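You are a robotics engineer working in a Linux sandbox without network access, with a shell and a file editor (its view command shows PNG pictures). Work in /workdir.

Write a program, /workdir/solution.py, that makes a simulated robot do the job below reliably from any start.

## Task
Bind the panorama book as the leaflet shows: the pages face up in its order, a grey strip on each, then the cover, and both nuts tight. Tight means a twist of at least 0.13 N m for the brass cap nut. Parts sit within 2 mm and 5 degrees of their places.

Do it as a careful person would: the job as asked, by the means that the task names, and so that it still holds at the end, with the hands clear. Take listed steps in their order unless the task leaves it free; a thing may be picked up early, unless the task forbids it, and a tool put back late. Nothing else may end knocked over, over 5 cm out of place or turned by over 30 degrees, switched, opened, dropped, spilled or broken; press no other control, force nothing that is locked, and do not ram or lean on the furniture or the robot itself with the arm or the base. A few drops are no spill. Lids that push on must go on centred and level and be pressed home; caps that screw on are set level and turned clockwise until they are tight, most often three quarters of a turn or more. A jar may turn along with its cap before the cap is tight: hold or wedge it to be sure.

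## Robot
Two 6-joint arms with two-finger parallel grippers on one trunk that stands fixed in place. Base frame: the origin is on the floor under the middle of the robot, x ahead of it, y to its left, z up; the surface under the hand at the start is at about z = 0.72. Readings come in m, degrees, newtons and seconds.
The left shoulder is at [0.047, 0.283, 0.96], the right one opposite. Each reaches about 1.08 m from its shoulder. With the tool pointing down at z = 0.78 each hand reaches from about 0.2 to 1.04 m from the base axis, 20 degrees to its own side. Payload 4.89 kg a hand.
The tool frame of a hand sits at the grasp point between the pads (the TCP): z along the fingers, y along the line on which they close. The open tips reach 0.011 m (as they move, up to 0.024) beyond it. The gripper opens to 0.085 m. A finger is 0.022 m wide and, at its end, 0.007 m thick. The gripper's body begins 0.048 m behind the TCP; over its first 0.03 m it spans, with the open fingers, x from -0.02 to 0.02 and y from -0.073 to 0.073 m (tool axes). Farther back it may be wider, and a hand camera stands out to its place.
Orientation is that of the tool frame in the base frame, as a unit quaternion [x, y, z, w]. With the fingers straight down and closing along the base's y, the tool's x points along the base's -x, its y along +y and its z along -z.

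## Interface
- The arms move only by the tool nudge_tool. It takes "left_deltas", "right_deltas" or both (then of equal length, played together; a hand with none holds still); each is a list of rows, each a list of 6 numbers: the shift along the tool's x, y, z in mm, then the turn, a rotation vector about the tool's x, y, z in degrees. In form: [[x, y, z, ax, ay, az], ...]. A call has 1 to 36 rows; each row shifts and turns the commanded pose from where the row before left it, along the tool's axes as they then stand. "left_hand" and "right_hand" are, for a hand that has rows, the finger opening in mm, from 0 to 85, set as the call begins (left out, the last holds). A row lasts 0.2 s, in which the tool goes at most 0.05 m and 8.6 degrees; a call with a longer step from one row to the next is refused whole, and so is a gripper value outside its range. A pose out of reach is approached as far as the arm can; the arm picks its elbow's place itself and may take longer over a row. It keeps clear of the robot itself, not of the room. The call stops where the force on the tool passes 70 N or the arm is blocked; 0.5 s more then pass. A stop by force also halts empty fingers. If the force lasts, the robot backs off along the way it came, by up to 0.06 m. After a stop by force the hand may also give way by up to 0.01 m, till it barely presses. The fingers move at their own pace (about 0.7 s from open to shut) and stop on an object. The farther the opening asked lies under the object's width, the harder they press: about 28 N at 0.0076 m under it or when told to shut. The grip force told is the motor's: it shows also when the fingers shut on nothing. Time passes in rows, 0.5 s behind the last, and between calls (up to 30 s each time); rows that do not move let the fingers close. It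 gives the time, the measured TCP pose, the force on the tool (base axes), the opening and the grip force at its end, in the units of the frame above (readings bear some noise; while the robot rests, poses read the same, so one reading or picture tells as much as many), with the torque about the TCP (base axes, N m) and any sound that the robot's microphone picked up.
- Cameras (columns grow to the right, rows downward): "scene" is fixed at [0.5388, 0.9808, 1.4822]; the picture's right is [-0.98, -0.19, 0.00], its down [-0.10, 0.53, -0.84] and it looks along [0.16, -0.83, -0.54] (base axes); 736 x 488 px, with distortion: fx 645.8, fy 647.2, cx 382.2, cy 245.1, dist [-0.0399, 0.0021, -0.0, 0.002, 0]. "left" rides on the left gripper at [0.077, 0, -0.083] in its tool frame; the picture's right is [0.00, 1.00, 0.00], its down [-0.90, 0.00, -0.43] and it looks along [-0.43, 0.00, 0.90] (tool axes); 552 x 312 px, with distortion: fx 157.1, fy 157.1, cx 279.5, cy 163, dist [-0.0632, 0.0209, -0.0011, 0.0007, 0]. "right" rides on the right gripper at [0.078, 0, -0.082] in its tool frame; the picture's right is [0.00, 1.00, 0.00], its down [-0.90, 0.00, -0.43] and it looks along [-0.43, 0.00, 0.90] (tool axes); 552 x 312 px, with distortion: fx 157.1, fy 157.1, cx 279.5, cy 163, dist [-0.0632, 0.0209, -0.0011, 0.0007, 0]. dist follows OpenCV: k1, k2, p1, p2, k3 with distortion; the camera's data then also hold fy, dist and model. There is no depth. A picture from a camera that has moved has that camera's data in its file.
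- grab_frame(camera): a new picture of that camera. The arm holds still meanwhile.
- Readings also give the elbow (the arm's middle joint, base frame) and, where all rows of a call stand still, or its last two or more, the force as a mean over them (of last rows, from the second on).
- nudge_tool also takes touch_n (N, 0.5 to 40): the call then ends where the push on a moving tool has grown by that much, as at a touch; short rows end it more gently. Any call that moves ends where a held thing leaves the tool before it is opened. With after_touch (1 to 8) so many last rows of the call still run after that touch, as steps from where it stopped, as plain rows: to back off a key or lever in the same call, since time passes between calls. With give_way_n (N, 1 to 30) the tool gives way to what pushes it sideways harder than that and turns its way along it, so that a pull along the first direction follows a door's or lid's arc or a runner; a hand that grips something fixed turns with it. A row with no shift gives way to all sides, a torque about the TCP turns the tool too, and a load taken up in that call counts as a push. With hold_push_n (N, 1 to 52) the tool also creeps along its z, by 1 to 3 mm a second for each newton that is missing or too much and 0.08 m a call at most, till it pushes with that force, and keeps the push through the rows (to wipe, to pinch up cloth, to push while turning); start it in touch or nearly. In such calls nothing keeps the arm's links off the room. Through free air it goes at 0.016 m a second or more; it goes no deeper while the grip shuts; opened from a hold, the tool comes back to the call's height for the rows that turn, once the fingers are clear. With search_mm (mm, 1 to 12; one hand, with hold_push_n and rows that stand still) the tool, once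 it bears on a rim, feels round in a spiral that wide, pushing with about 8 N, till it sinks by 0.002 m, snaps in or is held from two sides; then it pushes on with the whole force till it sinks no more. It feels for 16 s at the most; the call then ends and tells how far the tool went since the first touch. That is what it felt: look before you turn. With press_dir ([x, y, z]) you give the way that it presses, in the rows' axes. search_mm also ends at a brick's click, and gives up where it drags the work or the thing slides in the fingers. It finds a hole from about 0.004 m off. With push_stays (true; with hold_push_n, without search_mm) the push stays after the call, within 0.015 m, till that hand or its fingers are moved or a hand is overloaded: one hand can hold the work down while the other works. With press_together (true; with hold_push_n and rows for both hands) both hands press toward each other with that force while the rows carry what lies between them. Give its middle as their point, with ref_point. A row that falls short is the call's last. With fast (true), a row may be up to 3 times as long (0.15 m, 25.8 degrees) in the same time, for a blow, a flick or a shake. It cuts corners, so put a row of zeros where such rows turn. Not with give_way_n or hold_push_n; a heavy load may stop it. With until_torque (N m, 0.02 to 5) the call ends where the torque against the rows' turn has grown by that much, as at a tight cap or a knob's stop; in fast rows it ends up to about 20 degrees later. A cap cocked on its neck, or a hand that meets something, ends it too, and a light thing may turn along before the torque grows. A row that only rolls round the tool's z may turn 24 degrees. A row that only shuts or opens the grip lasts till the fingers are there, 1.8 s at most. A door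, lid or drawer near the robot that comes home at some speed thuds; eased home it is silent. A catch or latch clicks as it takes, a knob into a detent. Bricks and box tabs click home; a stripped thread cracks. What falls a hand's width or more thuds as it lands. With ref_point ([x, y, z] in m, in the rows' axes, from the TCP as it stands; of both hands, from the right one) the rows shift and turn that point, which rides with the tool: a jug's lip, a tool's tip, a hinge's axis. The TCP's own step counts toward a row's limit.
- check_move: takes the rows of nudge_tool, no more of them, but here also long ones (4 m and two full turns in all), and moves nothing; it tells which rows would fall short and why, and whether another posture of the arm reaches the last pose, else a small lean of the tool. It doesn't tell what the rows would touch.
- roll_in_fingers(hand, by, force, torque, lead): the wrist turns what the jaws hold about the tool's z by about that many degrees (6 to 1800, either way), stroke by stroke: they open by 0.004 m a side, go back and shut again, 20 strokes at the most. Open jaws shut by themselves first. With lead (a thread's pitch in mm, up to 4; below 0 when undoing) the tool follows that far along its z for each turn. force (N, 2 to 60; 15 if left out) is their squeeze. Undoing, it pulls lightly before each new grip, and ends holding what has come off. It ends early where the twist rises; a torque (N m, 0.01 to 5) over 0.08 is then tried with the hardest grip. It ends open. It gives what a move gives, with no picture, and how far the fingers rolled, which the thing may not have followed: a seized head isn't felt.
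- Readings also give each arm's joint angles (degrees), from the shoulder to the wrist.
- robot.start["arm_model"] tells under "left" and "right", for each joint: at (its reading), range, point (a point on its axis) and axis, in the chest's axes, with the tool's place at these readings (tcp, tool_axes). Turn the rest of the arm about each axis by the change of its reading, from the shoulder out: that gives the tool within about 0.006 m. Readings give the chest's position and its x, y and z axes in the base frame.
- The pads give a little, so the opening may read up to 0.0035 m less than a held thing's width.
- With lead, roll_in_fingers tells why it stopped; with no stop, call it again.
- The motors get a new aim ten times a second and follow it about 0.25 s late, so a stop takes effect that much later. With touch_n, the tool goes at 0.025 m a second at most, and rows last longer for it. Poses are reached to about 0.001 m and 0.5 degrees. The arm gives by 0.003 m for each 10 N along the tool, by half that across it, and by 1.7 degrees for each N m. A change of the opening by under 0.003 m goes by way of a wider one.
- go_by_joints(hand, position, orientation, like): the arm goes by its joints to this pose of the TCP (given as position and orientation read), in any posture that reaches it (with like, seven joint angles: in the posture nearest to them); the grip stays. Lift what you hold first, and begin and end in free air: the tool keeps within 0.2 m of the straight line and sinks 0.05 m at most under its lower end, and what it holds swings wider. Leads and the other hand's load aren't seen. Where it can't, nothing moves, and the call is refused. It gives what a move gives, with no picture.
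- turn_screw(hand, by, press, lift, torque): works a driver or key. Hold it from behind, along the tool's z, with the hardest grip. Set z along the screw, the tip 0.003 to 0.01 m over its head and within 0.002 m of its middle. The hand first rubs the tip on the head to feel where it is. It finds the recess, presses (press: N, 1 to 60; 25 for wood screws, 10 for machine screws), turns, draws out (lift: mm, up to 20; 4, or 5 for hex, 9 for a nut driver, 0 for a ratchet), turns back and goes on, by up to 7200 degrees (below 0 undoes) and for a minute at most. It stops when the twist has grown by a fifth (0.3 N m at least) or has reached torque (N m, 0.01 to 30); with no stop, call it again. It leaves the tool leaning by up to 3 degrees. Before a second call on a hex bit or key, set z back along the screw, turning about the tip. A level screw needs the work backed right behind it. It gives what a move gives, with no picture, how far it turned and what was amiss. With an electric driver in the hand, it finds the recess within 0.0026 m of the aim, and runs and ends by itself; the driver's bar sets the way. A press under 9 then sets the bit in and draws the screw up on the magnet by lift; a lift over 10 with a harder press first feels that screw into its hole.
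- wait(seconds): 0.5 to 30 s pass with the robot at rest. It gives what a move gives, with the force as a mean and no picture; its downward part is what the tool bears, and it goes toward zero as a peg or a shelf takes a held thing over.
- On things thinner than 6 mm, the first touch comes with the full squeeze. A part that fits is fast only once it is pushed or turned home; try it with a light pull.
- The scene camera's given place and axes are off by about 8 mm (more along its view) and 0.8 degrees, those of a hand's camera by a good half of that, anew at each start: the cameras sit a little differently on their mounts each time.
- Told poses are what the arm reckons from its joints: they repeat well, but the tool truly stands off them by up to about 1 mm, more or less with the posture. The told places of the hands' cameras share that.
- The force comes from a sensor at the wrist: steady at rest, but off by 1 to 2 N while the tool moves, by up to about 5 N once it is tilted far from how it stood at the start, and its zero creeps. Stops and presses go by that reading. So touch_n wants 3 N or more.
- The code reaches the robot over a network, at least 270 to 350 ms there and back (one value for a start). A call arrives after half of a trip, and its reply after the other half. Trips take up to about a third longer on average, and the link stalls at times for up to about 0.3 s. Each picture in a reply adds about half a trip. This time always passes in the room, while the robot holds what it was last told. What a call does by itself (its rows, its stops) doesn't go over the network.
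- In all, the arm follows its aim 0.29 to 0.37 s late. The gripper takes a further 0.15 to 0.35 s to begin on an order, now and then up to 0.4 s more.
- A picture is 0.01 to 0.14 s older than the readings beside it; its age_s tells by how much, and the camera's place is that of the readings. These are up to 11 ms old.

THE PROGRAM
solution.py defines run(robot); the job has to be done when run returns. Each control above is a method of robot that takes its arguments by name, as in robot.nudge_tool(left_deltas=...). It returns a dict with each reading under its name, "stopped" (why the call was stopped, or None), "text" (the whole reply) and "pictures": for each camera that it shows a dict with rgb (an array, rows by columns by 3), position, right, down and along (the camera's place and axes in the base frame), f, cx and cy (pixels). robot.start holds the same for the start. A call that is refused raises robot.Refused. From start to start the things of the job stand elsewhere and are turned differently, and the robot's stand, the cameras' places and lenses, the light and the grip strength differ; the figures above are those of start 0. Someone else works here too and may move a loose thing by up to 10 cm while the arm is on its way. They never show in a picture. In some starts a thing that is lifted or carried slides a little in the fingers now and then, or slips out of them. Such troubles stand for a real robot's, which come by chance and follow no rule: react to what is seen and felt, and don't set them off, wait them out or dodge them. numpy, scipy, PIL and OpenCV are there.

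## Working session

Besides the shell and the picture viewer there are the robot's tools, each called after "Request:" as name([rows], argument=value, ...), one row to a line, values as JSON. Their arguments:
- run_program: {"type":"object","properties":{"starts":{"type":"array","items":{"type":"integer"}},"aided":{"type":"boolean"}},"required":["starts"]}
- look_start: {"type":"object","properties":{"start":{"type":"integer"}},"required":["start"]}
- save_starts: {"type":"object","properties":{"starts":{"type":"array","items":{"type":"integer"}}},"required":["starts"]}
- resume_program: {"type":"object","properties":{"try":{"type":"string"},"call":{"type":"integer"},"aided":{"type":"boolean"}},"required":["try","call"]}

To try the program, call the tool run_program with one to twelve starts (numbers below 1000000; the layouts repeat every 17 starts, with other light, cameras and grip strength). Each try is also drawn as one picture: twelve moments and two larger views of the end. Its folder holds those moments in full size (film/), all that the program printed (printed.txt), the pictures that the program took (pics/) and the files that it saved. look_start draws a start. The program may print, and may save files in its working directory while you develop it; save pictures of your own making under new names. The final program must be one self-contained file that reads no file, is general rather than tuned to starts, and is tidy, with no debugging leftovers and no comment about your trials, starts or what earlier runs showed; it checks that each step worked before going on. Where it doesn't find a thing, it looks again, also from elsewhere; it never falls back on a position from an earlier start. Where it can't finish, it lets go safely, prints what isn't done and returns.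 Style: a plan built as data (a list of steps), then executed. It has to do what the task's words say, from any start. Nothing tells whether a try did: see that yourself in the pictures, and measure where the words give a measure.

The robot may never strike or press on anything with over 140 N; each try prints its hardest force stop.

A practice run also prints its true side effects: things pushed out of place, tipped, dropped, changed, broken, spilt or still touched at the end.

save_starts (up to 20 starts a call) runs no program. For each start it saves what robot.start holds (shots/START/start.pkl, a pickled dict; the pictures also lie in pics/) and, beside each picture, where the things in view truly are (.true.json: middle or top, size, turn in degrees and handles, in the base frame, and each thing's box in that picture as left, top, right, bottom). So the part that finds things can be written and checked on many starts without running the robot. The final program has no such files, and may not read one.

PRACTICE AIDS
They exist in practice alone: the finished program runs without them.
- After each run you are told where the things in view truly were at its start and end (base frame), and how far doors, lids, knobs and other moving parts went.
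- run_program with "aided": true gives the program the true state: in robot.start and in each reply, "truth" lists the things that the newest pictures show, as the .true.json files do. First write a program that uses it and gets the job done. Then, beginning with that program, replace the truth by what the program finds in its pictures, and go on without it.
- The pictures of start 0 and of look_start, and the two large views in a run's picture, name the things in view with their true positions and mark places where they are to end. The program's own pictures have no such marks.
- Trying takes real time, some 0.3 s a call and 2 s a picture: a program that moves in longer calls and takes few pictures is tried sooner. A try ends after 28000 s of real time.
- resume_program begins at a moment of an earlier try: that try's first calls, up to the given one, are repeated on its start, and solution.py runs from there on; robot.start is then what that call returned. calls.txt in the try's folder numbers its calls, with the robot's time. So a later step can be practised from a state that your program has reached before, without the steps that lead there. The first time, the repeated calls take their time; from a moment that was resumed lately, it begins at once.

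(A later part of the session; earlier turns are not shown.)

```bash
cd /workdir; cat dev/lg.sh; for s in 85 83 66 75 81; do echo "=== $s"; grep -c TROUBLE runs/037_start$s/out.txt; grep -E "TROUBLE|== step|wedged|draw |Stopped" runs/037_start$s/out.txt | cut -c1-170 | head -70; done
```

```text
#!/bin/bash
# lg.sh RUN [from to]: brief or full log
d=$(ls -d /workdir/runs/$1* | head -1)
if [ -z "$2" ]; then grep -E 'TROUBLE|drag |put down|pick |Stop|bound|Error|search|survey' $d/out.txt | sed -E 's/\| [-0-9. ]+\)/)/g; s/\.[0-9]+//g' | cut -c1-${W:-105}
else awk -F'[][]' -v a=$2 -v b=$3 '$2>=a && $2<=b' $d/out.txt | cut -c1-${W:-190}; fi
=== 85
6
[0] == step survey
[51] == step thread red
[85] == step thread strip
[120] == step thread yellow
[155] == step thread strip
[186] == step thread green
[217]    wedged? red 0.27 0.37 0.45 [827. -78. 742.]
[217]    wedged? yellow 0.42 0.56 0.43 [826. -77. 748.]
[217]    wedged? green 0.42 0.61 0.47 [827. -76. 752.]
[217] == step thread strip
[222]    wedged? red 0.14 0.27 0.48 [824. -72. 742.]
[222]    wedged? yellow 0.40 0.43 0.47 [824. -75. 748.]
[222]    wedged? green 0.42 0.60 0.45 [827. -76. 752.]
[232]   draw [-0.46 -0.89  0.  ] [15.9 35. ] [ 0.7 -0.2 -0.4] -0.02
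[279]    wedged? red 0.19 0.30 0.40 [837. -93. 742.]
[279]    wedged? yellow 0.42 0.40 0.40 [840. -98. 748.]
[279]    wedged? green 0.44 0.65 0.38 [836. -96. 752.]
[284]    wedged? yellow 0.31 0.34 0.37 [831. -97. 748.]
[284]    wedged? green 0.31 0.61 0.37 [836. -97. 752.]
[296]   draw [-0.42 -0.91  0.  ] [10.3 35. ] [-0.3 -0.3 -0.2] 0.02
[345]    wedged? red 0.22 0.22 0.30 [ 835. -114.  742.]
[345]    wedged? yellow 0.53 0.42 0.28 [ 834. -113.  748.]
[345]    wedged? green 0.53 0.60 0.27 [ 834. -112.  752.]
[355]   draw [-0.96 -0.27  0.  ] [15.5 35. ] [-0.8  0.   0.1] -0.03
[433]    wedged? red 0.22 0.65 0.27 [807. -59. 742.]
[444] TROUBLE the fingers came down on something
[450]    wedged? green 0.15 0.30 0.50 [822. -10. 752.]
[455]    wedged? red 0.35 0.35 0.13 [794. -58. 742.]
[455]    wedged? yellow 0.36 0.34 0.13 [793. -56. 748.]
[455]    wedged? yellow 0.22 0.21 0.10 [790. -27. 748.]
[455]    wedged? green 0.36 0.34 0.10 [793. -58. 752.]
[466] TROUBLE the fingers came down on something
[510] TROUBLE the strip part does not lie on the posts
[516]    wedged? red 0.25 0.53 0.35 [810. -60. 742.]
[516]    wedged? yellow 0.32 0.57 0.18 [803. -60. 748.]
[527] TROUBLE the fingers came down on something
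[548]    wedged? red 0.29 0.54 0.35 [809. -59. 742.]
[564] TROUBLE the fingers came down on something
[576] TROUBLE the fingers missed the strip part
[578] Stopped: the fingers missed the strip part. Not done: thread strip; thread blue; thread strip; thread purple; thread strip; thread cover; screw 0; screw 1; tighten 
=== 83
2
[0] == step survey
[51] == step thread red
[85] == step thread strip
[115] == step thread yellow
[145] == step thread strip
[171] == step thread green
[204] == step thread strip
[247]    wedged? red 0.41 0.45 0.05 [ 864. -185.  744.]
[256]    wedged? red 0.29 0.29 0.07 [ 864. -182.  744.]
[256]    wedged? yellow 0.37 0.35 0.07 [ 865. -183.  749.]
[256] TROUBLE the holes did not take the posts
[261]    wedged? red 0.27 0.37 0.35 [ 854. -143.  744.]
[261]    wedged? yellow 0.41 0.46 0.12 [ 866. -180.  749.]
[261]    wedged? green 0.41 0.47 0.05 [ 866. -184.  754.]
[271]   draw [-0.93 -0.37  0.  ] [ 0.2 35. ] [-0.9 -1.  -0.2] 0.03
[772]    wedged? yellow 0.53 0.63 0.30 [ 788. -137.  749.]
[772]    wedged? green 0.51 0.62 0.30 [ 787. -137.  754.]
[805]    wedged? red 0.37 0.21 0.12 [ 768. -159.  744.]
[805]    wedged? yellow 0.47 0.57 0.30 [ 788. -138.  749.]
[805]    wedged? green 0.49 0.57 0.28 [ 787. -137.  754.]
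[810]    wedged? red 0.36 0.35 0.28 [ 787. -138.  744.]
[810]    wedged? yellow 0.52 0.64 0.30 [ 788. -138.  749.]
[810]    wedged? green 0.55 0.65 0.30 [ 787. -136.  754.]
[820]   draw [-0.98  0.2   0.  ] [15.8 35. ] [-0.8  0.6  0.6] -0.01
[881]    wedged? red 0.32 0.30 0.37 [ 793. -120.  744.]
[881]    wedged? yellow 0.43 0.58 0.33 [ 789. -120.  749.]
[881]    wedged? green 0.44 0.55 0.33 [ 788. -119.  754.]
[891]   draw [-0.96  0.26  0.  ] [24.  32.6] [-0.4  0.2  0.7] 0.02
[965] == step thread blue
[997] == step thread strip
[1023] == step thread purple
[1062] == step thread strip
[1095] == step thread cover
[1123] == step screw 0
[1183] == step screw 1
[1184] TROUBLE the left arm stopped: fell short
[1234] == step tighten 1
[1248] == step tighten 0
[1262] == step tighten 1
[1276] == step withdraw
=== 66
1
[0] == step survey
[51] == step thread red
[85] == step thread strip
[115] == step thread yellow
[145] == step thread strip
[172] == step thread green
[207] == step thread strip
[235] == step thread blue
[244]    wedged? yellow 0.39 0.50 0.05 [ 868. -184.  748.]
[254]   draw [-0.85 -0.52  0.  ] [10.1 35. ] [0.2 0.1 0.2] 0.01
[467] == step thread strip
[496] == step thread purple
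[527] == step thread strip
[590] == step thread cover
[616] == step screw 0
[673] == step screw 1
[726] == step tighten 1
[745] == step tighten 0
[764] TROUBLE the nut does not get tight
[784] == step tighten 1
[803] == step withdraw
=== 75
5
[0] == step survey
[51] == step thread red
[88] == step thread strip
[119] == step thread yellow
[149]    wedged? red 0.50 0.47 0.15 [798.  -2. 742.]
[149]    wedged? yellow 0.59 0.62 0.20 [801.  -5. 748.]
[149] == step thread strip
[154]    wedged? red 0.50 0.40 0.18 [799.  -2. 742.]
[154]    wedged? yellow 0.58 0.64 0.20 [802.  -4. 748.]
[163] TROUBLE the fingers missed the strip part
[168]    wedged? red 0.50 0.45 0.20 [800.  -2. 742.]
[168]    wedged? yellow 0.54 0.64 0.22 [803.  -5. 748.]
[178]   draw [-0.94  0.35  0.  ] [14.5 35. ] [ 0.4 -1.4  1.8] -0.04
[197]    wedged? red 0.51 0.42 0.23 [796.  -2. 742.]
[197]    wedged? yellow 0.62 0.67 0.20 [797.  -4. 748.]
[199] TROUBLE the strip part has moved
[204]    wedged? red 0.49 0.42 0.23 [796.  -2. 742.]
[204]    wedged? yellow 0.65 0.68 0.20 [798.  -4. 748.]
[206] TROUBLE the strip part has moved
[211]    wedged? red 0.50 0.30 0.15 [794.  -2. 742.]
[211]    wedged? yellow 0.63 0.68 0.20 [798.  -4. 748.]
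[213] TROUBLE the strip part has moved
[218]    wedged? red 0.52 0.44 0.23 [796.  -1. 742.]
[218]    wedged? yellow 0.62 0.68 0.20 [798.  -4. 748.]
[220] TROUBLE the strip part has moved
[225]    wedged? red 0.49 0.37 0.25 [799.  -0. 742.]
[225]    wedged? yellow 0.65 0.68 0.20 [798.  -5. 748.]
[237]   draw [-0.85  0.53  0.  ] [23.6 28.6] [0.1 0.1 1.1] -0.03
[299] == step thread green
[333]    wedged? yellow 0.27 0.32 0.07 [775.   5. 748.]
[333]    wedged? green 0.27 0.21 0.10 [778.   5. 753.]
[333] == step thread strip
[360] == step thread blue
[393] == step thread strip
[425] == step thread purple
[459] == step thread strip
[491] == step thread cover
[520] == step screw 0
[589] == step screw 1
[662] == step tighten 1
[676] == step tighten 0
[691] == step tighten 1
[706] == step withdraw
=== 81
1
[0] == step survey
[51] == step thread red
[85] == step thread strip
[114] == step thread yellow
[148] == step thread strip
[173] == step thread green
[210]    wedged? red 0.32 0.44 0.30 [ 783. -110.  744.]
[210]    wedged? yellow 0.48 0.58 0.33 [ 785. -109.  750.]
[210]    wedged? green 0.48 0.67 0.27 [ 776. -114.  754.]
[210] == step thread strip
[215]    wedged? yellow 0.42 0.40 0.05 [ 753. -127.  750.]
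[225]   draw [-0.53  0.85  0.  ] [ 3.1 35. ] [ 0.3 -0.1  0.5] 0.01
[260]    wedged? red 0.25 0.27 0.37 [789. -85. 744.]
[260]    wedged? yellow 0.39 0.37 0.13 [ 755. -100.  750.]
[271] TROUBLE the left arm stopped: fell short
[276]    wedged? yellow 0.36 0.35 0.13 [ 753. -101.  750.]
[286]   draw [-0.71  0.71  0.  ] [24. 35.] [0.4 0.9 0.2] 0.04
[319] == step thread blue
[355] == step thread strip
[387] == step thread purple
[422] == step thread strip
[448] == step thread cover
[473] == step screw 0
[550] == step screw 1
[632] == step tighten 1
[646] == step tighten 0
[660] == step tighten 1
[674] == step withdraw
```

View /workdir/runs/037_start85/film.png

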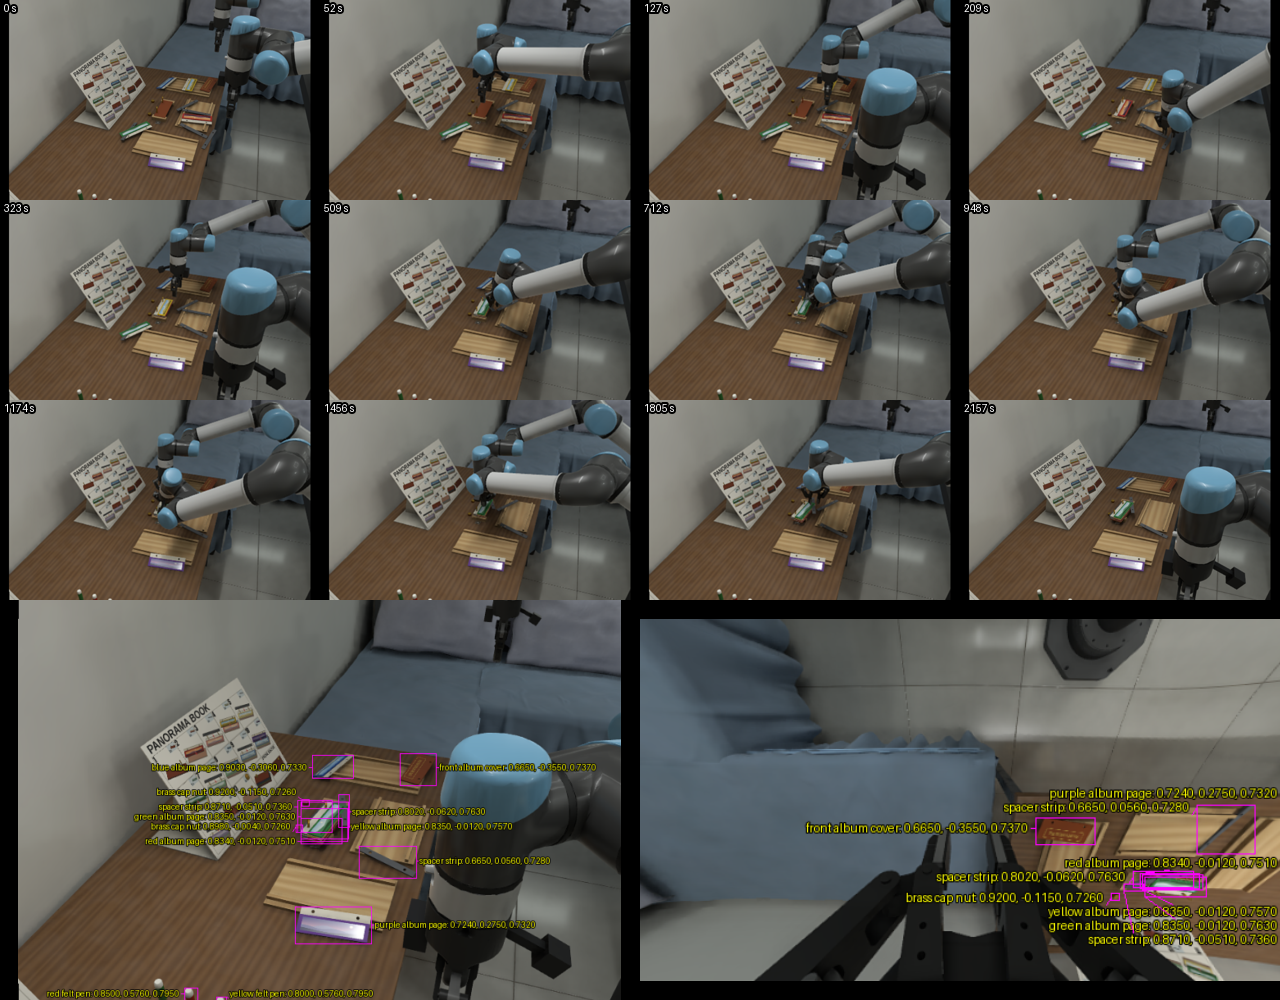

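```bash
cd /workdir/dev; W=150 ./lg.sh 037_start85 217 445 | grep -v "home \[" | head -150
```

```text
[217]    wedged? red 0.27 0.37 0.45 [827. -78. 742.]
[217]    wedged? yellow 0.42 0.56 0.43 [826. -77. 748.]
[217]    wedged? green 0.42 0.61 0.47 [827. -76. 752.]
[217] == step thread strip
[217]   moves [('str', -76, 'l', 'g', 4.2), ('str', -76, 'r', 'g', 4.2)]
[222]    wedged? red 0.14 0.27 0.48 [824. -72. 742.]
[222]    wedged? yellow 0.40 0.43 0.47 [824. -75. 748.]
[222]    wedged? green 0.42 0.60 0.45 [827. -76. 752.]
[222] inspect l strip [827. -76. 752.] -> [([826.9, -76.1, 752.3], 0, 0.6)]
[222]   moves [('str', -76, 'l', 'g', 3.2), ('str', -76, 'r', 'g', 4.2)]
[222] pick strip left (826.9 -76.1 750.5 | 0.0 0.0 132.4) 0.60 cost 4.2 w 16/26 True (61.5 2.0 24.5 | 24.9 7.7 177.4)
[224]   last look (0.0 -0.2 0.0 | 0.0 0.0 0.0) 1.00 0.54
[227]   no touch (-0.3 -0.8 0.7 | 0.1 0.2 -0.2) growth 0.5
[228]   grip 16.0 23.1 (-0.4 -0.8 0.3 | -0.2 0.2 -0.0) [ 0.7 -0.9  1.5]
[229]   brace (835.5 -108.6 781.3 | -110.4 110.4 29.6) (45.0 -4.0 21.2 | 173.8 0.1 -46.6) [45.]
[232]   draw [-0.46 -0.89  0.  ] [15.9 35. ] [ 0.7 -0.2 -0.4] -0.02
[233]     2 [6.3 4.2] 0.25 0.0 [ 0.2 -2.5 -1.6] 16.3 [-9.4, -2.8, 34.2] None
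[234]     3 [16.   1.8] 0.13 2.0 [ 0.3 -4.9 -1.5] 16.0 [-7.6, -4.1, 33.4] None
[235]     4 [10.7  3.6] 0.05 3.0 [-0.3 -6.1 -1.3] 16.0 [-8.3, -4.4, 34.0] None
[236]     5 [16.5  6.6] 0.17 3.4 [-1.1 -7.8 -1.4] 16.0 [-7.6, -4.9, 33.4] None
[237]     6 [13.9  6.3] 0.18 4.8 [-1.8 -9.7 -1.5] 16.0 [-7.9, -5.2, 33.7] None
[238]     7 [15.1  5.7] 0.15 6.2 [ -2.7 -11.6  -1.3] 16.3 [-7.6, -5.5, 33.4] None
[239]     8 [12.5  6.1] 0.14 7.4 [ -3.7 -13.5  -1.7] 16.3 [-7.7, -5.2, 33.2] None
[240]     9 [15.   5.9] 0.15 8.6 [ -4.1 -15.1  -1.5] 16.3 [-7.4, -5.5, 33.4] None
[241]     10 [15.3  5.8] 0.10 9.8 [ -4.5 -16.9  -1.5] 16.3 [-7.1, -5.6, 33.2] None
[242]     11 [13.4  7.1] 0.22 10.6 [ -5.3 -18.7  -1.5] 16.0 [-7.5, -5.4, 33.3] None
[243]     12 [16.4  5.8] 0.14 12.0 [ -5.6 -20.3  -1.3] 16.3 [-7.3, -5.4, 32.8] None
[244]     13 [13.5  7.7] 0.31 12.0 [ -6.3 -21.9  -1.2] 16.3 [-7.4, -5.2, 33.1] None
[246]     15 [13.9  3.9] 0.37 12.0 [ -6.1 -22.9  -1.3] 16.3 [-7.3, -5.4, 33.5] None
[251]     20 [18.1  2. ] 0.32 12.0 [ -4.6 -24.8  -1.2] 16.3 [-6.9, -5.5, 34.6] None
[256]     25 [14.2  2.8] 0.26 12.0 [ -3.1 -26.5  -1.2] 16.3 [-6.8, -5.1, 34.2] None
[261]     30 [14.1  2. ] 0.24 12.0 [ -1.3 -28.4  -0.9] 16.3 [-6.7, -5.3, 34.5] None
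[266]     35 [15.3  3.2] 0.30 12.0 [  0.3 -30.3  -0.8] 16.3 [-6.4, -5.3, 34.5] None
[279]    wedged? red 0.19 0.30 0.40 [837. -93. 742.]
[279]    wedged? yellow 0.42 0.40 0.40 [840. -98. 748.]
[279]    wedged? green 0.44 0.65 0.38 [836. -96. 752.]
[279] inspect l strip [836. -98. 751.] -> [([836.0, -95.8, 752.3], 0, 0.65)]
[279]   moves [('str', -95, 'r', 'g', 2.1), ('str', -95, 'l', 'g', 6.7)]
[284]    wedged? yellow 0.31 0.34 0.37 [831. -97. 748.]
[284]    wedged? green 0.31 0.61 0.37 [836. -97. 752.]
[284] inspect r strip [836. -96. 752.] -> [([835.6, -96.9, 752.3], 0, 0.61)]
[284]   moves [('str', -96, 'r', 'g', 1.1), ('str', -96, 'l', 'g', 8.2)]
[284] pick strip right (835.6 -96.9 750.5 | 0.0 0.0 145.2) 0.61 cost 2.1 w 16/26 True (-40.0 -0.0 25.3 | 0.0 -0.0 0.0)
[286]   last look (1.1 -0.3 0.0 | 0.0 0.0 -0.1) 1.00 0.54
[288]   touch (0.3 -0.5 -1.3 | 0.0 -0.3 -0.1) growth 0.5
[289]   press (0.4 -0.6 -1.1 | 0.2 -0.2 -0.1) [-1.2 -0.6  3.4] short 1.6
[291]   press (0.3 -0.2 -1.6 | -0.0 0.0 -0.1) [-1.5 -0.1  3.5] short 1.7
[292]   grip 16.0 28.0 (0.0 -0.7 -2.4 | 0.1 -0.1 -0.2) [-1.3 -0.2  3.8]
[293]   brace (829.7 -39.8 780.5 | 104.3 104.3 -14.1) (-0.0 -4.0 21.2 | -0.1 148.8 20.1) [26.]
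[296]   draw [-0.42 -0.91  0.  ] [10.3 35. ] [-0.3 -0.3 -0.2] 0.02
[297]     2 [5.  8.4] -0.29 0.4 [-0.4 -0.8 -0.6] 16.0 [-6.2, 0.1, 33.9] None
[298]     3 [9.9 6.7] -0.06 -1.9 [-0.4 -2.3 -0.6] 16.0 [-6.2, 0.1, 33.7] None
[299]     4 [ 8.5 12.1] -0.22 -2.4 [-1.  -3.7 -0.6] 16.0 [-6.2, -0.1, 33.8] None
[300]     5 [11.1 11.4] -0.18 -4.2 [-1.7 -5.4 -0.5] 16.0 [-6.0, 0.0, 33.1] None
[301]     6 [ 9.3 13.5] -0.22 -5.6 [-2.4 -6.5 -1.2] 16.0 [-5.8, 0.1, 33.7] None
[302]     7 [10.  13.2] -0.12 -7.4 [-3.3 -7.6 -1. ] 16.0 [-6.3, 0.0, 33.3] None
[303]     8 [ 9.8 17.4] -0.22 -8.3 [-4.5 -9.  -0.9] 16.0 [-6.7, 0.2, 33.6] None
[304]     9 [10.6 17.2] -0.20 -10.1 [ -5.6 -10.5  -1. ] 16.0 [-7.1, 0.4, 33.7] None
[305]     10 [11.2 17.6] -0.20 -11.7 [ -6.7 -11.4  -1.3] 16.0 [-7.3, 0.2, 33.7] None
[306]     11 [10.7 18.2] -0.34 -12.0 [ -7.6 -12.7  -0.8] 16.3 [-6.6, 0.6, 33.9] None
[307]     12 [ 8.7 16.7] -0.44 -12.0 [ -8.  -13.4  -0.8] 16.3 [-6.8, 0.6, 33.5] None
[308]     13 [ 9.7 13.4] -0.47 -12.0 [ -7.7 -14.1  -0.8] 16.3 [-5.9, 0.7, 33.7] None
[310]     15 [9.9 7.6] -0.30 -12.0 [ -7.  -14.9  -0.7] 16.3 [-5.4, 0.2, 33.3] None
[315]     20 [10.4  6.5] -0.29 -12.0 [ -7.  -16.6  -0.7] 16.3 [-6.6, 0.8, 34.6] None
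[320]     25 [9.2 9. ] -0.38 -12.0 [ -7.4 -18.7  -0.4] 16.3 [-6.3, 0.7, 34.3] None
[325]     30 [8.8 7.7] -0.35 -12.0 [ -7.3 -20.6  -0.7] 16.8 [-5.5, 0.4, 34.6] None
[330]     35 [9.2 7.6] -0.34 -12.0 [ -7.3 -22.3  -0.8] 16.8 [-5.6, 0.4, 34.4] None
[335]     40 [9.4 7.8] -0.37 -12.0 [ -7.4 -24.4  -0.8] 16.8 [-4.9, 0.2, 34.6] None
[345]    wedged? red 0.22 0.22 0.30 [ 835. -114.  742.]
[345]    wedged? yellow 0.53 0.42 0.28 [ 834. -113.  748.]
[345]    wedged? green 0.53 0.60 0.27 [ 834. -112.  752.]
[345] inspect r strip [ 835. -118.  753.] -> [([833.7, -112.0, 752.3], 0, 0.6)]
[345]   moves [('str', -112, 'r', 'g', 2.4), ('str', -112, 'l', 'g', 7.9)]
[345] pick strip right (833.7 -112.0 750.5 | 0.0 0.0 130.8) 0.60 cost 1.4 w 16/26 True (-38.2 -0.0 24.4 | -0.0 -8.0 0.0)
[347]   last look (-1.4 0.0 0.0 | 0.0 0.0 0.1) 1.00 0.50
[349]   touch (-0.2 -1.1 -0.8 | -0.2 0.1 -0.0) growth 0.5
[350]   press (-0.1 -1.2 -0.4 | -0.0 0.2 -0.0) [-1.5 -0.8  3.2] short 0.9
[351]   grip 16.0 23.0 (-0.2 -1.4 -0.9 | -0.1 -0.2 0.0) [-1.1 -0.3  4.6]
[352]   brace (835.6 -47.5 780.5 | 122.0 122.0 -10.7) (0.0 -4.0 17.6 | -0.1 170.0 0.0) [27.]
[355]   draw [-0.96 -0.27  0.  ] [15.5 35. ] [-0.8  0.   0.1] -0.03
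[356]     2 [7.9 4.4] -0.24 0.2 [-3.4 -0.6 -1.1] 16.0 [-12.5, 4.1, 34.9] None
[357]     3 [13.1  4.2] -0.17 -1.8 [-5.  -0.1 -1.1] 16.0 [-12.2, 5.6, 34.8] None
[358]     4 [13.   4.2] -0.11 -3.1 [-6.4 -0.1 -1.1] 16.0 [-12.9, 5.3, 35.1] None
[359]     5 [13.7  6.6] -0.18 -4.0 [-8.4 -0.2 -0.6] 16.0 [-12.2, 5.5, 35.2] None
[360]     6 [13.3  6. ] -0.08 -5.4 [-9.8 -0.7 -0.7] 16.0 [-12.2, 5.6, 35.0] None
[361]     7 [14.  10.3] -0.22 -6.1 [-11.9  -1.   -0.6] 16.0 [-12.4, 5.6, 35.0] None
[362]     8 [13.8  7.5] -0.15 -7.8 [-13.2  -1.1  -0.7] 16.0 [-12.5, 5.8, 35.1] None
[363]     9 [13.9  8.4] -0.19 -9.0 [-14.8  -1.2  -0.7] 16.0 [-12.0, 5.4, 34.7] None
[364]     10 [13.4  7.8] -0.12 -10.6 [-16.3  -1.4  -0.6] 16.0 [-12.5, 5.4, 34.5] None
[365]     11 [13.8 10.1] -0.22 -11.5 [-18.5  -1.8  -0.8] 16.0 [-11.9, 5.7, 34.7] None
[366]     12 [13.2  8.7] -0.31 -12.0 [-19.8  -1.8  -0.6] 16.0 [-11.4, 5.2, 34.9] None
[367]     13 [14.6  7.1] -0.32 -12.0 [-20.3  -1.5  -0.6] 16.0 [-11.4, 5.5, 35.2] None
[369]     15 [14.8  6.8] -0.32 -12.0 [-21.2  -0.9  -0.4] 16.3 [-11.9, 5.5, 34.5] None
[374]     20 [15.   7.3] -0.34 -12.0 [-23.6   0.9  -0.7] 16.3 [-11.8, 5.6, 35.1] None
[379]     25 [15.   5.4] -0.32 -12.0 [-25.1   2.3  -0.7] 16.3 [-11.3, 5.8, 35.1] None
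[384]     30 [15.4  4.4] -0.37 -12.0 [-25.9   3.1  -0.7] 16.0 [-10.1, 5.9, 35.0] None
[389]     35 [15.3  2. ] -0.29 -12.0 [-26.4   3.4  -0.9] 16.0 [-9.8, 5.6, 34.5] None
[394]     40 [15.1  3. ] -0.29 -12.0 [-26.9   3.7  -0.9] 16.0 [-7.1, 4.4, 34.3] None
[399]     45 [15.1  2.1] -0.30 -12.0 [-27.4   3.9  -1. ] 16.0 [-6.7, 4.6, 34.2] None
[404]     50 [16.8  1.7] -0.29 -12.0 [-28.1   4.1  -0.9] 16.0 [-6.9, 4.5, 33.9] None
[409]     55 [17.3  1.7] -0.30 -12.0 [-28.8   3.9  -1.2] 16.0 [-6.5, 4.7, 33.7] None
[420] inspect r strip [ 814. -103.  751.] -> []
[420]   moves [('str', -468, 'r', 'g', -0.2), ('str', 55, 'l', 'g', 2.5), ('str', 55, 'r', 'g', 2.6), ('str', -300, 'r', 'g', 2.7)]
[424] inspect r strip [ 822. -469.  735.] -> []
[424]   moves [('str', -477, 'r', 'g', 0.3), ('str', 55, 'l', 'g', 2.5), ('str', 55, 'r', 'g', 2.6), ('str', -58, 'r', 'g', 10.4)]
[428] inspect r strip [ 705. -478.  725.] -> []
[428]   moves [('str', 55, 'l', 'g', 2.5), ('str', 55, 'r', 'g', 2.6), ('str', -58, 'r', 'g', 10.4), ('str', -58, 'l', 'g', 10.5)]
[433]    wedged? red 0.22 0.65 0.27 [807. -59. 742.]
[433] inspect l strip [664.  55. 726.] -> [([665.1, 55.8, 726.5], 10, 0.92)]
[433]   moves [('str', -58, 'l', 'g', 11.7)]
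[437] inspect l strip [807. -59. 742.] -> [([789.9, -57.0, 758.9], 3, 0.75)]
[437]   moves [('str', -57, 'l', 'g', 1.0), ('str', -57, 'r', 'g', 1.8)]
[437] pick strip left (790.0 -56.9 757.1 | 0.8 -3.1 107.1) 0.75 cost 0.2 w 16/26 False (3.1 -0.0 23.6 | 0.0 8.0 0.0)
[439]   last look (-0.1 -0.2 0.0 | 0.0 0.0 0.1) 1.00 0.74
[441]   touch (0.1 0.1 -7.3 | 0.2 -0.1 0.0) growth 0.5
[442]   press (0.2 0.1 -7.2 | 0.2 -0.0 0.0) [-0.5 -0.4  3. ] short 7.7
[444]   press (0.4 1.2 -4.9 | 0.0 -0.1 0.0) [-1.4  0.2  2.8] short 5.0
[444] TROUBLE the fingers came down on something
[445]   moves [('str', -57, 'r', 'g', 4.0), ('str', -57, 'l', 'g', 4.6)]
```

```bash
cd /workdir/dev; W=130 ./lg.sh 037_start83 256 775 | grep -v "home \[" | awk 'NR<32 || NR%6==0' | head -70; echo; W=130 ./lg.sh 037_start66 235 440 | grep -v "home \[" | awk 'NR<32 || NR%3==0' | head -60
```

```text
[256]    wedged? red 0.29 0.29 0.07 [ 864. -182.  744.]
[256]    wedged? yellow 0.37 0.35 0.07 [ 865. -183.  749.]
[256] book right (839.9 -49.5 741.2 | -0.0 -0.0 -90.0) 1.94 (-0.0 -0.0 0.0 | 0.0 0.0 -0.0)
[256] TROUBLE the holes did not take the posts
[257]   moves [('str', -182, 'r', 'g', 0.0)]
[261]    wedged? red 0.27 0.37 0.35 [ 854. -143.  744.]
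[261]    wedged? yellow 0.41 0.46 0.12 [ 866. -180.  749.]
[261]    wedged? green 0.41 0.47 0.05 [ 866. -184.  754.]
[261] inspect r strip [ 865. -183.  749.] -> [([866.4, -183.7, 753.6], 0, 0.47)]
[261]   moves [('str', -183, 'r', 'g', -1.0)]
[261] pick strip right (866.4 -183.7 751.9 | 0.0 0.0 111.6) 0.47 cost 0.0 w 16/26 False (-0.0 0.0 22.8 | 0.0 -0.0 0.0)
[263]   last look (-1.5 -0.1 0.0 | 0.0 0.0 -0.2) 1.00 0.55
[266]   no touch (0.2 0.8 0.2 | -0.1 0.2 -0.3) growth 0.5
[267]   grip 16.1 22.8 (0.2 0.8 0.1 | -0.1 0.1 0.1) [-1.  -0.6  0.1]
[268]   brace (835.9 -45.3 781.9 | 122.0 122.0 -10.7) (0.0 -4.0 17.1 | -0.0 170.0 0.0) [66.]
[271]   draw [-0.93 -0.37  0.  ] [ 0.2 35. ] [-0.9 -1.  -0.2] 0.03
[272]     2 [-2.3  4. ] -0.33 -0.2 [-2.1 -1.7 -0.1] 16.1 [-9.7, 1.8, 34.7] None
[273]     3 [-2.5 -0.4] -0.06 -2.8 [-3.  -2.8 -0.2] 16.4 [-7.5, 0.9, 34.3] None
[274]     4 [0.  2.2] -0.12 -3.3 [-4.4 -3.7 -0.3] 16.1 [-7.2, 0.3, 34.5] None
[274]     probe [0.  2.2]
[277]     5 [1.8 2. ] -0.08 -4.2 [-6.4 -4.5 -0.3] 16.1 [-6.8, -0.2, 34.2] None
[277]     probe [1.8 2. ]
[280]     6 [-0.3  1.6] -0.03 -4.9 [-8.  -4.9 -0.6] 16.1 [-6.1, -0.3, 33.8] None
[280]     probe [-0.3  1.6]
[283]     7 [3.1 3.6] -0.20 -5.1 [-10.4  -5.7  -0.5] 16.1 [-6.5, -0.3, 34.5] None
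[284]     8 [-0.5  2.3] -0.04 -6.7 [-11.8  -5.8  -0.7] 16.1 [-6.7, 0.0, 34.2] None
[284]     probe [-0.5  2.3]
[287]     9 [2.9 4. ] -0.22 -7.0 [-14.   -6.6  -0.7] 16.1 [-6.4, -0.3, 33.9] None
[288]     10 [0.6 1.5] 0.01 -8.8 [-15.2  -6.7  -0.6] 16.1 [-6.0, -0.5, 34.0] None
[288]     probe [0.6 1.5]
[291]     11 [0.8 5. ] -0.24 -8.7 [-17.3  -7.   -0.8] 16.1 [-5.9, -0.4, 33.9] None
[298]     probe [1.8 3. ]
[312]     probe [2.3 2. ]
[329]     probe [0.4 2.9]
[345]     probe [1.2 0.8]
[362]     40 [2.6 4.1] -0.27 -12.0 [-36.8  -9.8  -1. ] 16.4 [-5.4, -1.0, 34.0] None
[376]     probe [0.7 3.5]
[394]     probe [2.5 1.7]
[408]     probe [3.  2.4]
[427]     probe [-1.1  4.2]
[441]     probe [1.1 3.8]
[457]     probe [1.1 1.3]
[473]     probe [1.3 3.5]
[489]     probe [0.8 4.2]
[505]     probe [0.9 2.3]
[519]     probe [0.8 3.4]
[536]     probe [0.8 4.3]
[553]     probe [0.8 2.8]
[568]     probe [1.7 3.9]
[586]     probe [0.3 4.3]
[603]     probe [-0.1  2.7]
[621]     probe [2.1 2.8]
[639]     probe [2.5 2.9]
[655]     probe [1.5 2.2]
[674]     180 [2.  7.1] -0.34 -12.0 [-102.5    7.4   -1.9] 16.8 [-2.1, -1.5, 34.9] None
[691]     probe [0.7 3.5]
[708]     probe [-0.3  3.4]
[726]     probe [-0.6  3.5]
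[745]     probe [-0.6  3.6]
[772]    wedged? yellow 0.53 0.63 0.30 [ 788. -137.  749.]

[235]   seat [1.  0.2 0.8] 0.82
[235] == step thread blue
[235]   moves [('blu', -252, 'r', 'g', 0.5), ('blu', -252, 'l', 'd', 12.9), ('blu', -252, 'l', 'g', 13.9)]
[240] inspect r blue [ 866. -253.  739.] -> [([866.4, -252.8, 738.8], 25, 0.9)]
[240]   moves [('str', -145, 'r', 'g', 12.8), ('str', -145, 'l', 'g', 13.8)]
[244]    wedged? yellow 0.39 0.50 0.05 [ 868. -184.  748.]
[244] inspect r strip [ 851. -146.  754.] -> [([868.3, -183.6, 748.4], 0, 0.5)]
[244]   moves [('str', -183, 'r', 'g', -1.0)]
[244] pick strip right (868.3 -183.6 746.7 | 0.0 0.0 111.4) 0.50 cost 0.0 w 16/26 True (5.0 0.0 23.7 | 0.0 -0.0 0.0)
[246]   last look (-0.1 1.7 0.0 | 0.0 0.0 0.3) 1.00 0.55
[249]   no touch (-1.2 0.0 0.9 | 0.1 -0.1 0.1) growth 0.5
[250]   grip 16.0 15.5 (-1.2 0.0 0.8 | -0.1 -0.1 0.2) [ 0.4 -0.6  0.2]
[251]   brace (836.3 -46.5 782.8 | 122.0 122.0 -10.7) (0.0 -4.0 19.0 | -0.0 170.0 0.0) [59.]
[254]   draw [-0.85 -0.52  0.  ] [10.1 35. ] [0.2 0.1 0.2] 0.01
[255]     2 [4.8 1.4] -0.25 -0.1 [-1.1 -2.9 -1.7] 16.5 [-9.4, 0.0, 35.1] None
[256]     3 [ 8.8 -1.5] 0.04 -2.1 [-1.1 -3.4 -1.7] 16.0 [-8.9, -0.4, 35.1] None
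[257]     4 [9.5 1.9] -0.09 -1.8 [-2.1 -4.  -2. ] 16.0 [-9.3, -0.7, 35.3] None
[258]     5 [10.   2.4] -0.09 -2.5 [-3.  -4.8 -1.5] 16.0 [-8.8, -0.9, 35.2] None
[259]     6 [8.7 2.5] -0.12 -3.2 [-3.8 -5.  -1.7] 16.0 [-9.0, -0.9, 35.2] None
[260]     7 [10.2  2.8] -0.10 -4.2 [-5.2 -5.8 -1.7] 16.0 [-8.8, -0.9, 35.2] None
[261]     8 [10.7  2.8] -0.10 -5.0 [-6.7 -6.5 -1.8] 16.0 [-8.5, -0.8, 34.8] None
[262]     9 [9.2 2.5] -0.13 -5.8 [-7.5 -6.8 -1.7] 16.0 [-8.6, -0.7, 35.2] None
[263]     10 [10.5  0.7] -0.01 -6.8 [-7.8 -7.2 -1.8] 16.0 [-8.3, -0.6, 34.7] None
[264]     11 [10.3  4.4] -0.17 -6.9 [-9.5 -8.1 -1.8] 16.0 [-8.9, -0.9, 35.0] None
[265]     12 [7.9 1.4] -0.07 -8.2 [-10.5  -8.5  -1.5] 16.0 [-8.3, -0.9, 34.9] None
[266]     13 [9.6 2.6] -0.12 -8.8 [-11.4  -8.8  -1.7] 16.0 [-8.8, -1.0, 34.8] None
[268]     15 [9.6 1.2] -0.07 -10.5 [-13.3  -9.7  -1.4] 16.0 [-8.2, -1.0, 34.9] None
[273]     20 [9.6 2.8] -0.21 -12.0 [-17.4 -11.   -1.7] 16.0 [-8.1, -1.2, 34.6] None
[278]     25 [9.8 2.7] -0.21 -12.0 [-17.8 -11.7  -2. ] 16.5 [-7.9, -1.1, 34.7] None
[283]     30 [10.8  1.9] -0.17 -12.0 [-17.9 -12.5  -1.8] 16.5 [-8.1, -1.1, 34.2] None
[288]     35 [9.8 3.3] -0.24 -12.0 [-18.7 -13.3  -1.7] 16.5 [-8.1, -1.0, 34.2] None
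[298]     45 [10.1  2.8] -0.23 -12.0 [-18.8 -14.7  -2. ] 16.5 [-7.4, -0.8, 34.3] None
[313]     60 [10.3  3.3] -0.23 -12.0 [-18.6 -16.8  -1.9] 16.5 [-5.9, 0.3, 34.1] None
[328]     75 [9.8 3.2] -0.23 -12.0 [-19.1 -18.8  -2.1] 16.5 [-5.3, -0.1, 34.1] None
[343]     90 [10.2  1.7] -0.17 -12.0 [-18.6 -21.1  -2.2] 16.5 [-4.9, 0.0, 33.8] None
[358]     105 [9.7 1. ] -0.16 -12.0 [-17.7 -25.6  -1.7] 16.5 [-4.9, -0.8, 33.9] None
[371]     probe [ 2.4 -2.9]
[385]     130 [9.8 1.6] -0.17 -12.0 [-18.8 -39.1   1.3] 16.5 [-4.4, -1.1, 33.8] None
[400]     145 [9.4 1.2] -0.15 -12.0 [-18.6 -47.5   1.7] 16.5 [-4.1, -1.1, 33.8] None
[414]     along 48
[416]     held (0.1 -0.2 1.1 | 0.1 -0.3 -0.2) (-0.8 -0.2 2.1 | -0.9 0.2 -0.2) met 36 36 0.75
[437]   moves [('blu', -252, 'r', 'g', 0.6), ('blu', -252, 'l', 'd', 12.9), ('blu', -252, 'l', 'g', 13.8)]
```

```bash
cd /workdir/dev; python3 rl.py truth 037_start85 217 279 345 416 420 2>&1 | grep -iE "strip|green|red a|call|^[0-9]" | cut -c1-150 | head -50; python3 rl.py calls 037_start85 405 420 | cut -c1-260; cat rl.py | head -60
```

```text
217 [('red', 839, -50, 744, -90, 0), ('strip', 665, 56, 728, -18, 13), ('yello', 840, -49, 749, -89, 0), ('strip', 827, -77, 755, 132, 0), ('green', 8
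279 [('red', 840, -51, 744, -90, 0), ('strip', 665, 56, 728, -18, 13), ('yello', 840, -51, 749, -89, 0), ('strip', 836, -96, 755, 145, 0), ('green', 8
345 [('red', 840, -51, 744, -90, 0), ('strip', 665, 56, 728, -18, 13), ('yello', 840, -51, 749, -89, 0), ('strip', 834, -112, 754, 131, 1), ('green', 
347 [('red', 840, -51, 744, -90, 0), ('strip', 665, 56, 728, -18, 13), ('yello', 840, -51, 749, -89, 0), ('strip', 834, -112, 754, 131, 1), ('green', 
420 [('red', 824, -9, 749, -101, 1), ('strip', 665, 56, 728, -18, 13), ('yello', 825, -9, 756, -102, 1), ('strip', 790, -58, 760, 107, 3), ('green', 8
405 nudge r 31 [ 0.6  0.1 -0.1  0.   0.   0. ] {} t1586.7 [ 832.3 -137.2  774.8] w16.0 g23 [8.6, -12.2, -2.7] 
406 nudge r 31 [-0.1 -0.   0.   0.   0.   0. ] {} t1594.0 [ 832.2 -137.2  774.8] w16.0 g23 [8.2, -12.3, -2.6] 
407 nudge r 31 [-0.2  0.1  0.   0.   0.   0. ] {} t1601.2 [ 832.1 -137.2  774.7] w16.0 g23 [7.8, -12.5, -2.6] 
408 nudge r 31 [-0.2  0.1  0.   0.   0.   0. ] {} t1608.5 [ 832.1 -137.2  774.7] w16.0 g23 [7.6, -12.5, -2.8] 
409 nudge r 31 [-0.2  0.1  0.   0.   0.   0. ] {} t1615.7 [ 831.9 -137.1  774.7] w16.0 g23 [9.0, -14.3, -2.9] 
410 nudge r 31 [ 0.8 -0.  -0.1  0.   0.   0. ] {} t1622.9 [ 832.  -136.7  774.8] w16.0 g23 [9.0, -11.9, -2.8] 
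411 nudge r 31 [-0.2 -0.2  0.   0.   0.   0. ] {} t1630.1 [ 832.1 -136.7  774.8] w16.0 g23 [5.9, -13.1, -2.2] 
412 nudge r 2 [5.7 0.7 0.2 0.5 1.  0.8] {} t1631.5 [ 832.  -136.9  774.8] w16.0 g24 [2.4, -0.4, 0.2] 
413 nudge r 1 [0. 0. 0. 0. 0. 0.] {'right_hand': 26.0} t1633.2 [ 831.2 -138.3  774.1] w26.4 g0 [-0.6, -4.7, -1.0] 
414 nudge l 22 [ 129.6   -0.4 -128.8    0.7   -0.1    0. ] {} t1638.7 [836.3 104.1 865.7] w0.0 g22 [1.0, -0.6, -0.7] 
415 nudge l 16 [ 505.4   58.  -198.1   -6.8    6.1  -90.1] {} t1642.9 [ 498.6  598.1 1020.5] w0.0 g22 [-0.4, -0.1, -0.6] 
416 nudge r 4 [ -3.1  -0.1 -24.8   0.    0.    0. ] {} t1644.8 [ 831.5 -136.7  799.4] w26.4 g0 [-1.4, -1.1, -0.9] 
417 nudge r 6 [-91.8  54.8 -21.5  -0.3   7.1   0. ] {'right_hand': 85.0} t1647.8 [741.1 -83.2 827.8] w84.8 g0 [-0.3, 0.3, 0.5] 
418 look right
419 nudge r 6 [  -0.3 -110.3   -0.3   -0.     0.1   -0. ] {'right_hand': 85.0} t1650.6 [838.5 -30.8 828. ] w84.8 g0 [-0.6, 0.3, -0.3] 
420 look right
from ds import *
def runlog(d):
    d=d if d.startswith('/') else sorted(glob.glob('/workdir/runs/'+d+'*'))[0]
    L=pickle.load(open(d+'/rec.pkl','rb')); fs=sorted(f for f in glob.glob(d+'/pics/*.png') if not os.path.basename(f).startswith('000_'))
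    idx=[n for n,l in enumerate(L) if l[0]=='grab_frame']
    if len(fs)>len(idx): fs=fs[len(L[0][2]['pictures']):]
    return d,L,dict(zip(idx,fs))
def show(d,calls,crop=(130,430,20,312),k=2,n=3,name='a'):
    d,L,P=runlog(d); I=[]
    for c in calls:
        c=max(i for i in P if i<=c); im=cv2.resize(rd(P[c])[crop[2]:crop[3],crop[0]:crop[1]],None,fx=k,fy=k,interpolation=cv2.INTER_CUBIC)
        im=(255*(im/255.)**0.75).astype(np.uint8); cv2.putText(im,str(c),(4,18),0,0.6,(0,255,255),2); I.append(im)
    save(name,grid(I,n))
def calls(d,a,b):
    d,L,P=runlog(d)
    for n in range(a,min(b+1,len(L))):
        name,k,r,_=L[n]
        if name=='grab_frame': print(n,'look',k['camera']); continue
        h=k.get('hand') or ('left' if 'left_deltas' in k else 'right'); D=np.array(k.get(h+'_deltas',[[0]*6]))
        print(n,name[:5],h[0],len(D),D.sum(0).round(1),{a:b for a,b in k.items() if 'deltas' not in a},'t%.1f'%r['t'],(np.array(r[h+'_position'])*1000).round(1),'w%.1f g%.0f'%(r[h+'_gripper_width']*1000,r[h+'_grip_force']),r[h+'_wrist_force'],(r['stopped'] or '')[:60])
if __name__=='__main__':
    if sys.argv[1]=='show': show(sys.argv[2],list(map(int,sys.argv[3:])))
    if sys.argv[1]=='full': show(sys.argv[2],list(map(int,sys.argv[3:])),(0,552,0,312),1.4,2)
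    if sys.argv[1]=='truth':
        d,L,P=runlog(sys.argv[2])
        for c in map(int,sys.argv[3:]):
            c=max(i for i in P if i<=c); print(c,[(k[:5],*(x.round().astype(int).tolist()),round(t['yaw']),round(t['tilt'])) for k,x,t in truth_of(L[c][2].get('truth') or []) if k not in RESTS+('leaflet',)])
    if sys.argv[1]=='calls': calls(sys.argv[2],int(sys.argv[3]),int(sys.argv[4]))
def ckload(d,call=None):
    C=pickle.load(open(d+'/ck.pkl','rb')); n=max([k for k in C if call is None or k<=call] or [min(C)]); return n,pickle.loads(C[n])
_ns={}; exec(open('/workdir/dev/rec.py').read().split('_CK={}')[1].split('_run=run')[0],globals())
class FakeRobot: pass
def jobat(d,call=None):
    d,L,P=runlog(d); n,ck=ckload(d,call); r=FakeRobot(); r.start=L[0][2]; job=restore(r,ck); cams={a.side:a.camera for a in job.arms}
    def view(c):
        h=L[c][1]['camera']; p=dict(L[c][2]['pictures'][h]); p['rgb']=rd(P[c]); last=next(L[i][2] for i in range(c,-1,-1) if 'left_position' in L[i][2])
        v=View(p,cams[h],last[h+'_gripper_width']*1000,meas(last,h)[:3,3]); v.call=c; v.side=h; return v
    return job,view,L,P
```

```bash
cd /workdir/dev; python3 rl.py show 037_start85 212 220 277 343 346 418; ls /workdir/v | head -3
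```

```text
a.png
b.png
map0.png
```

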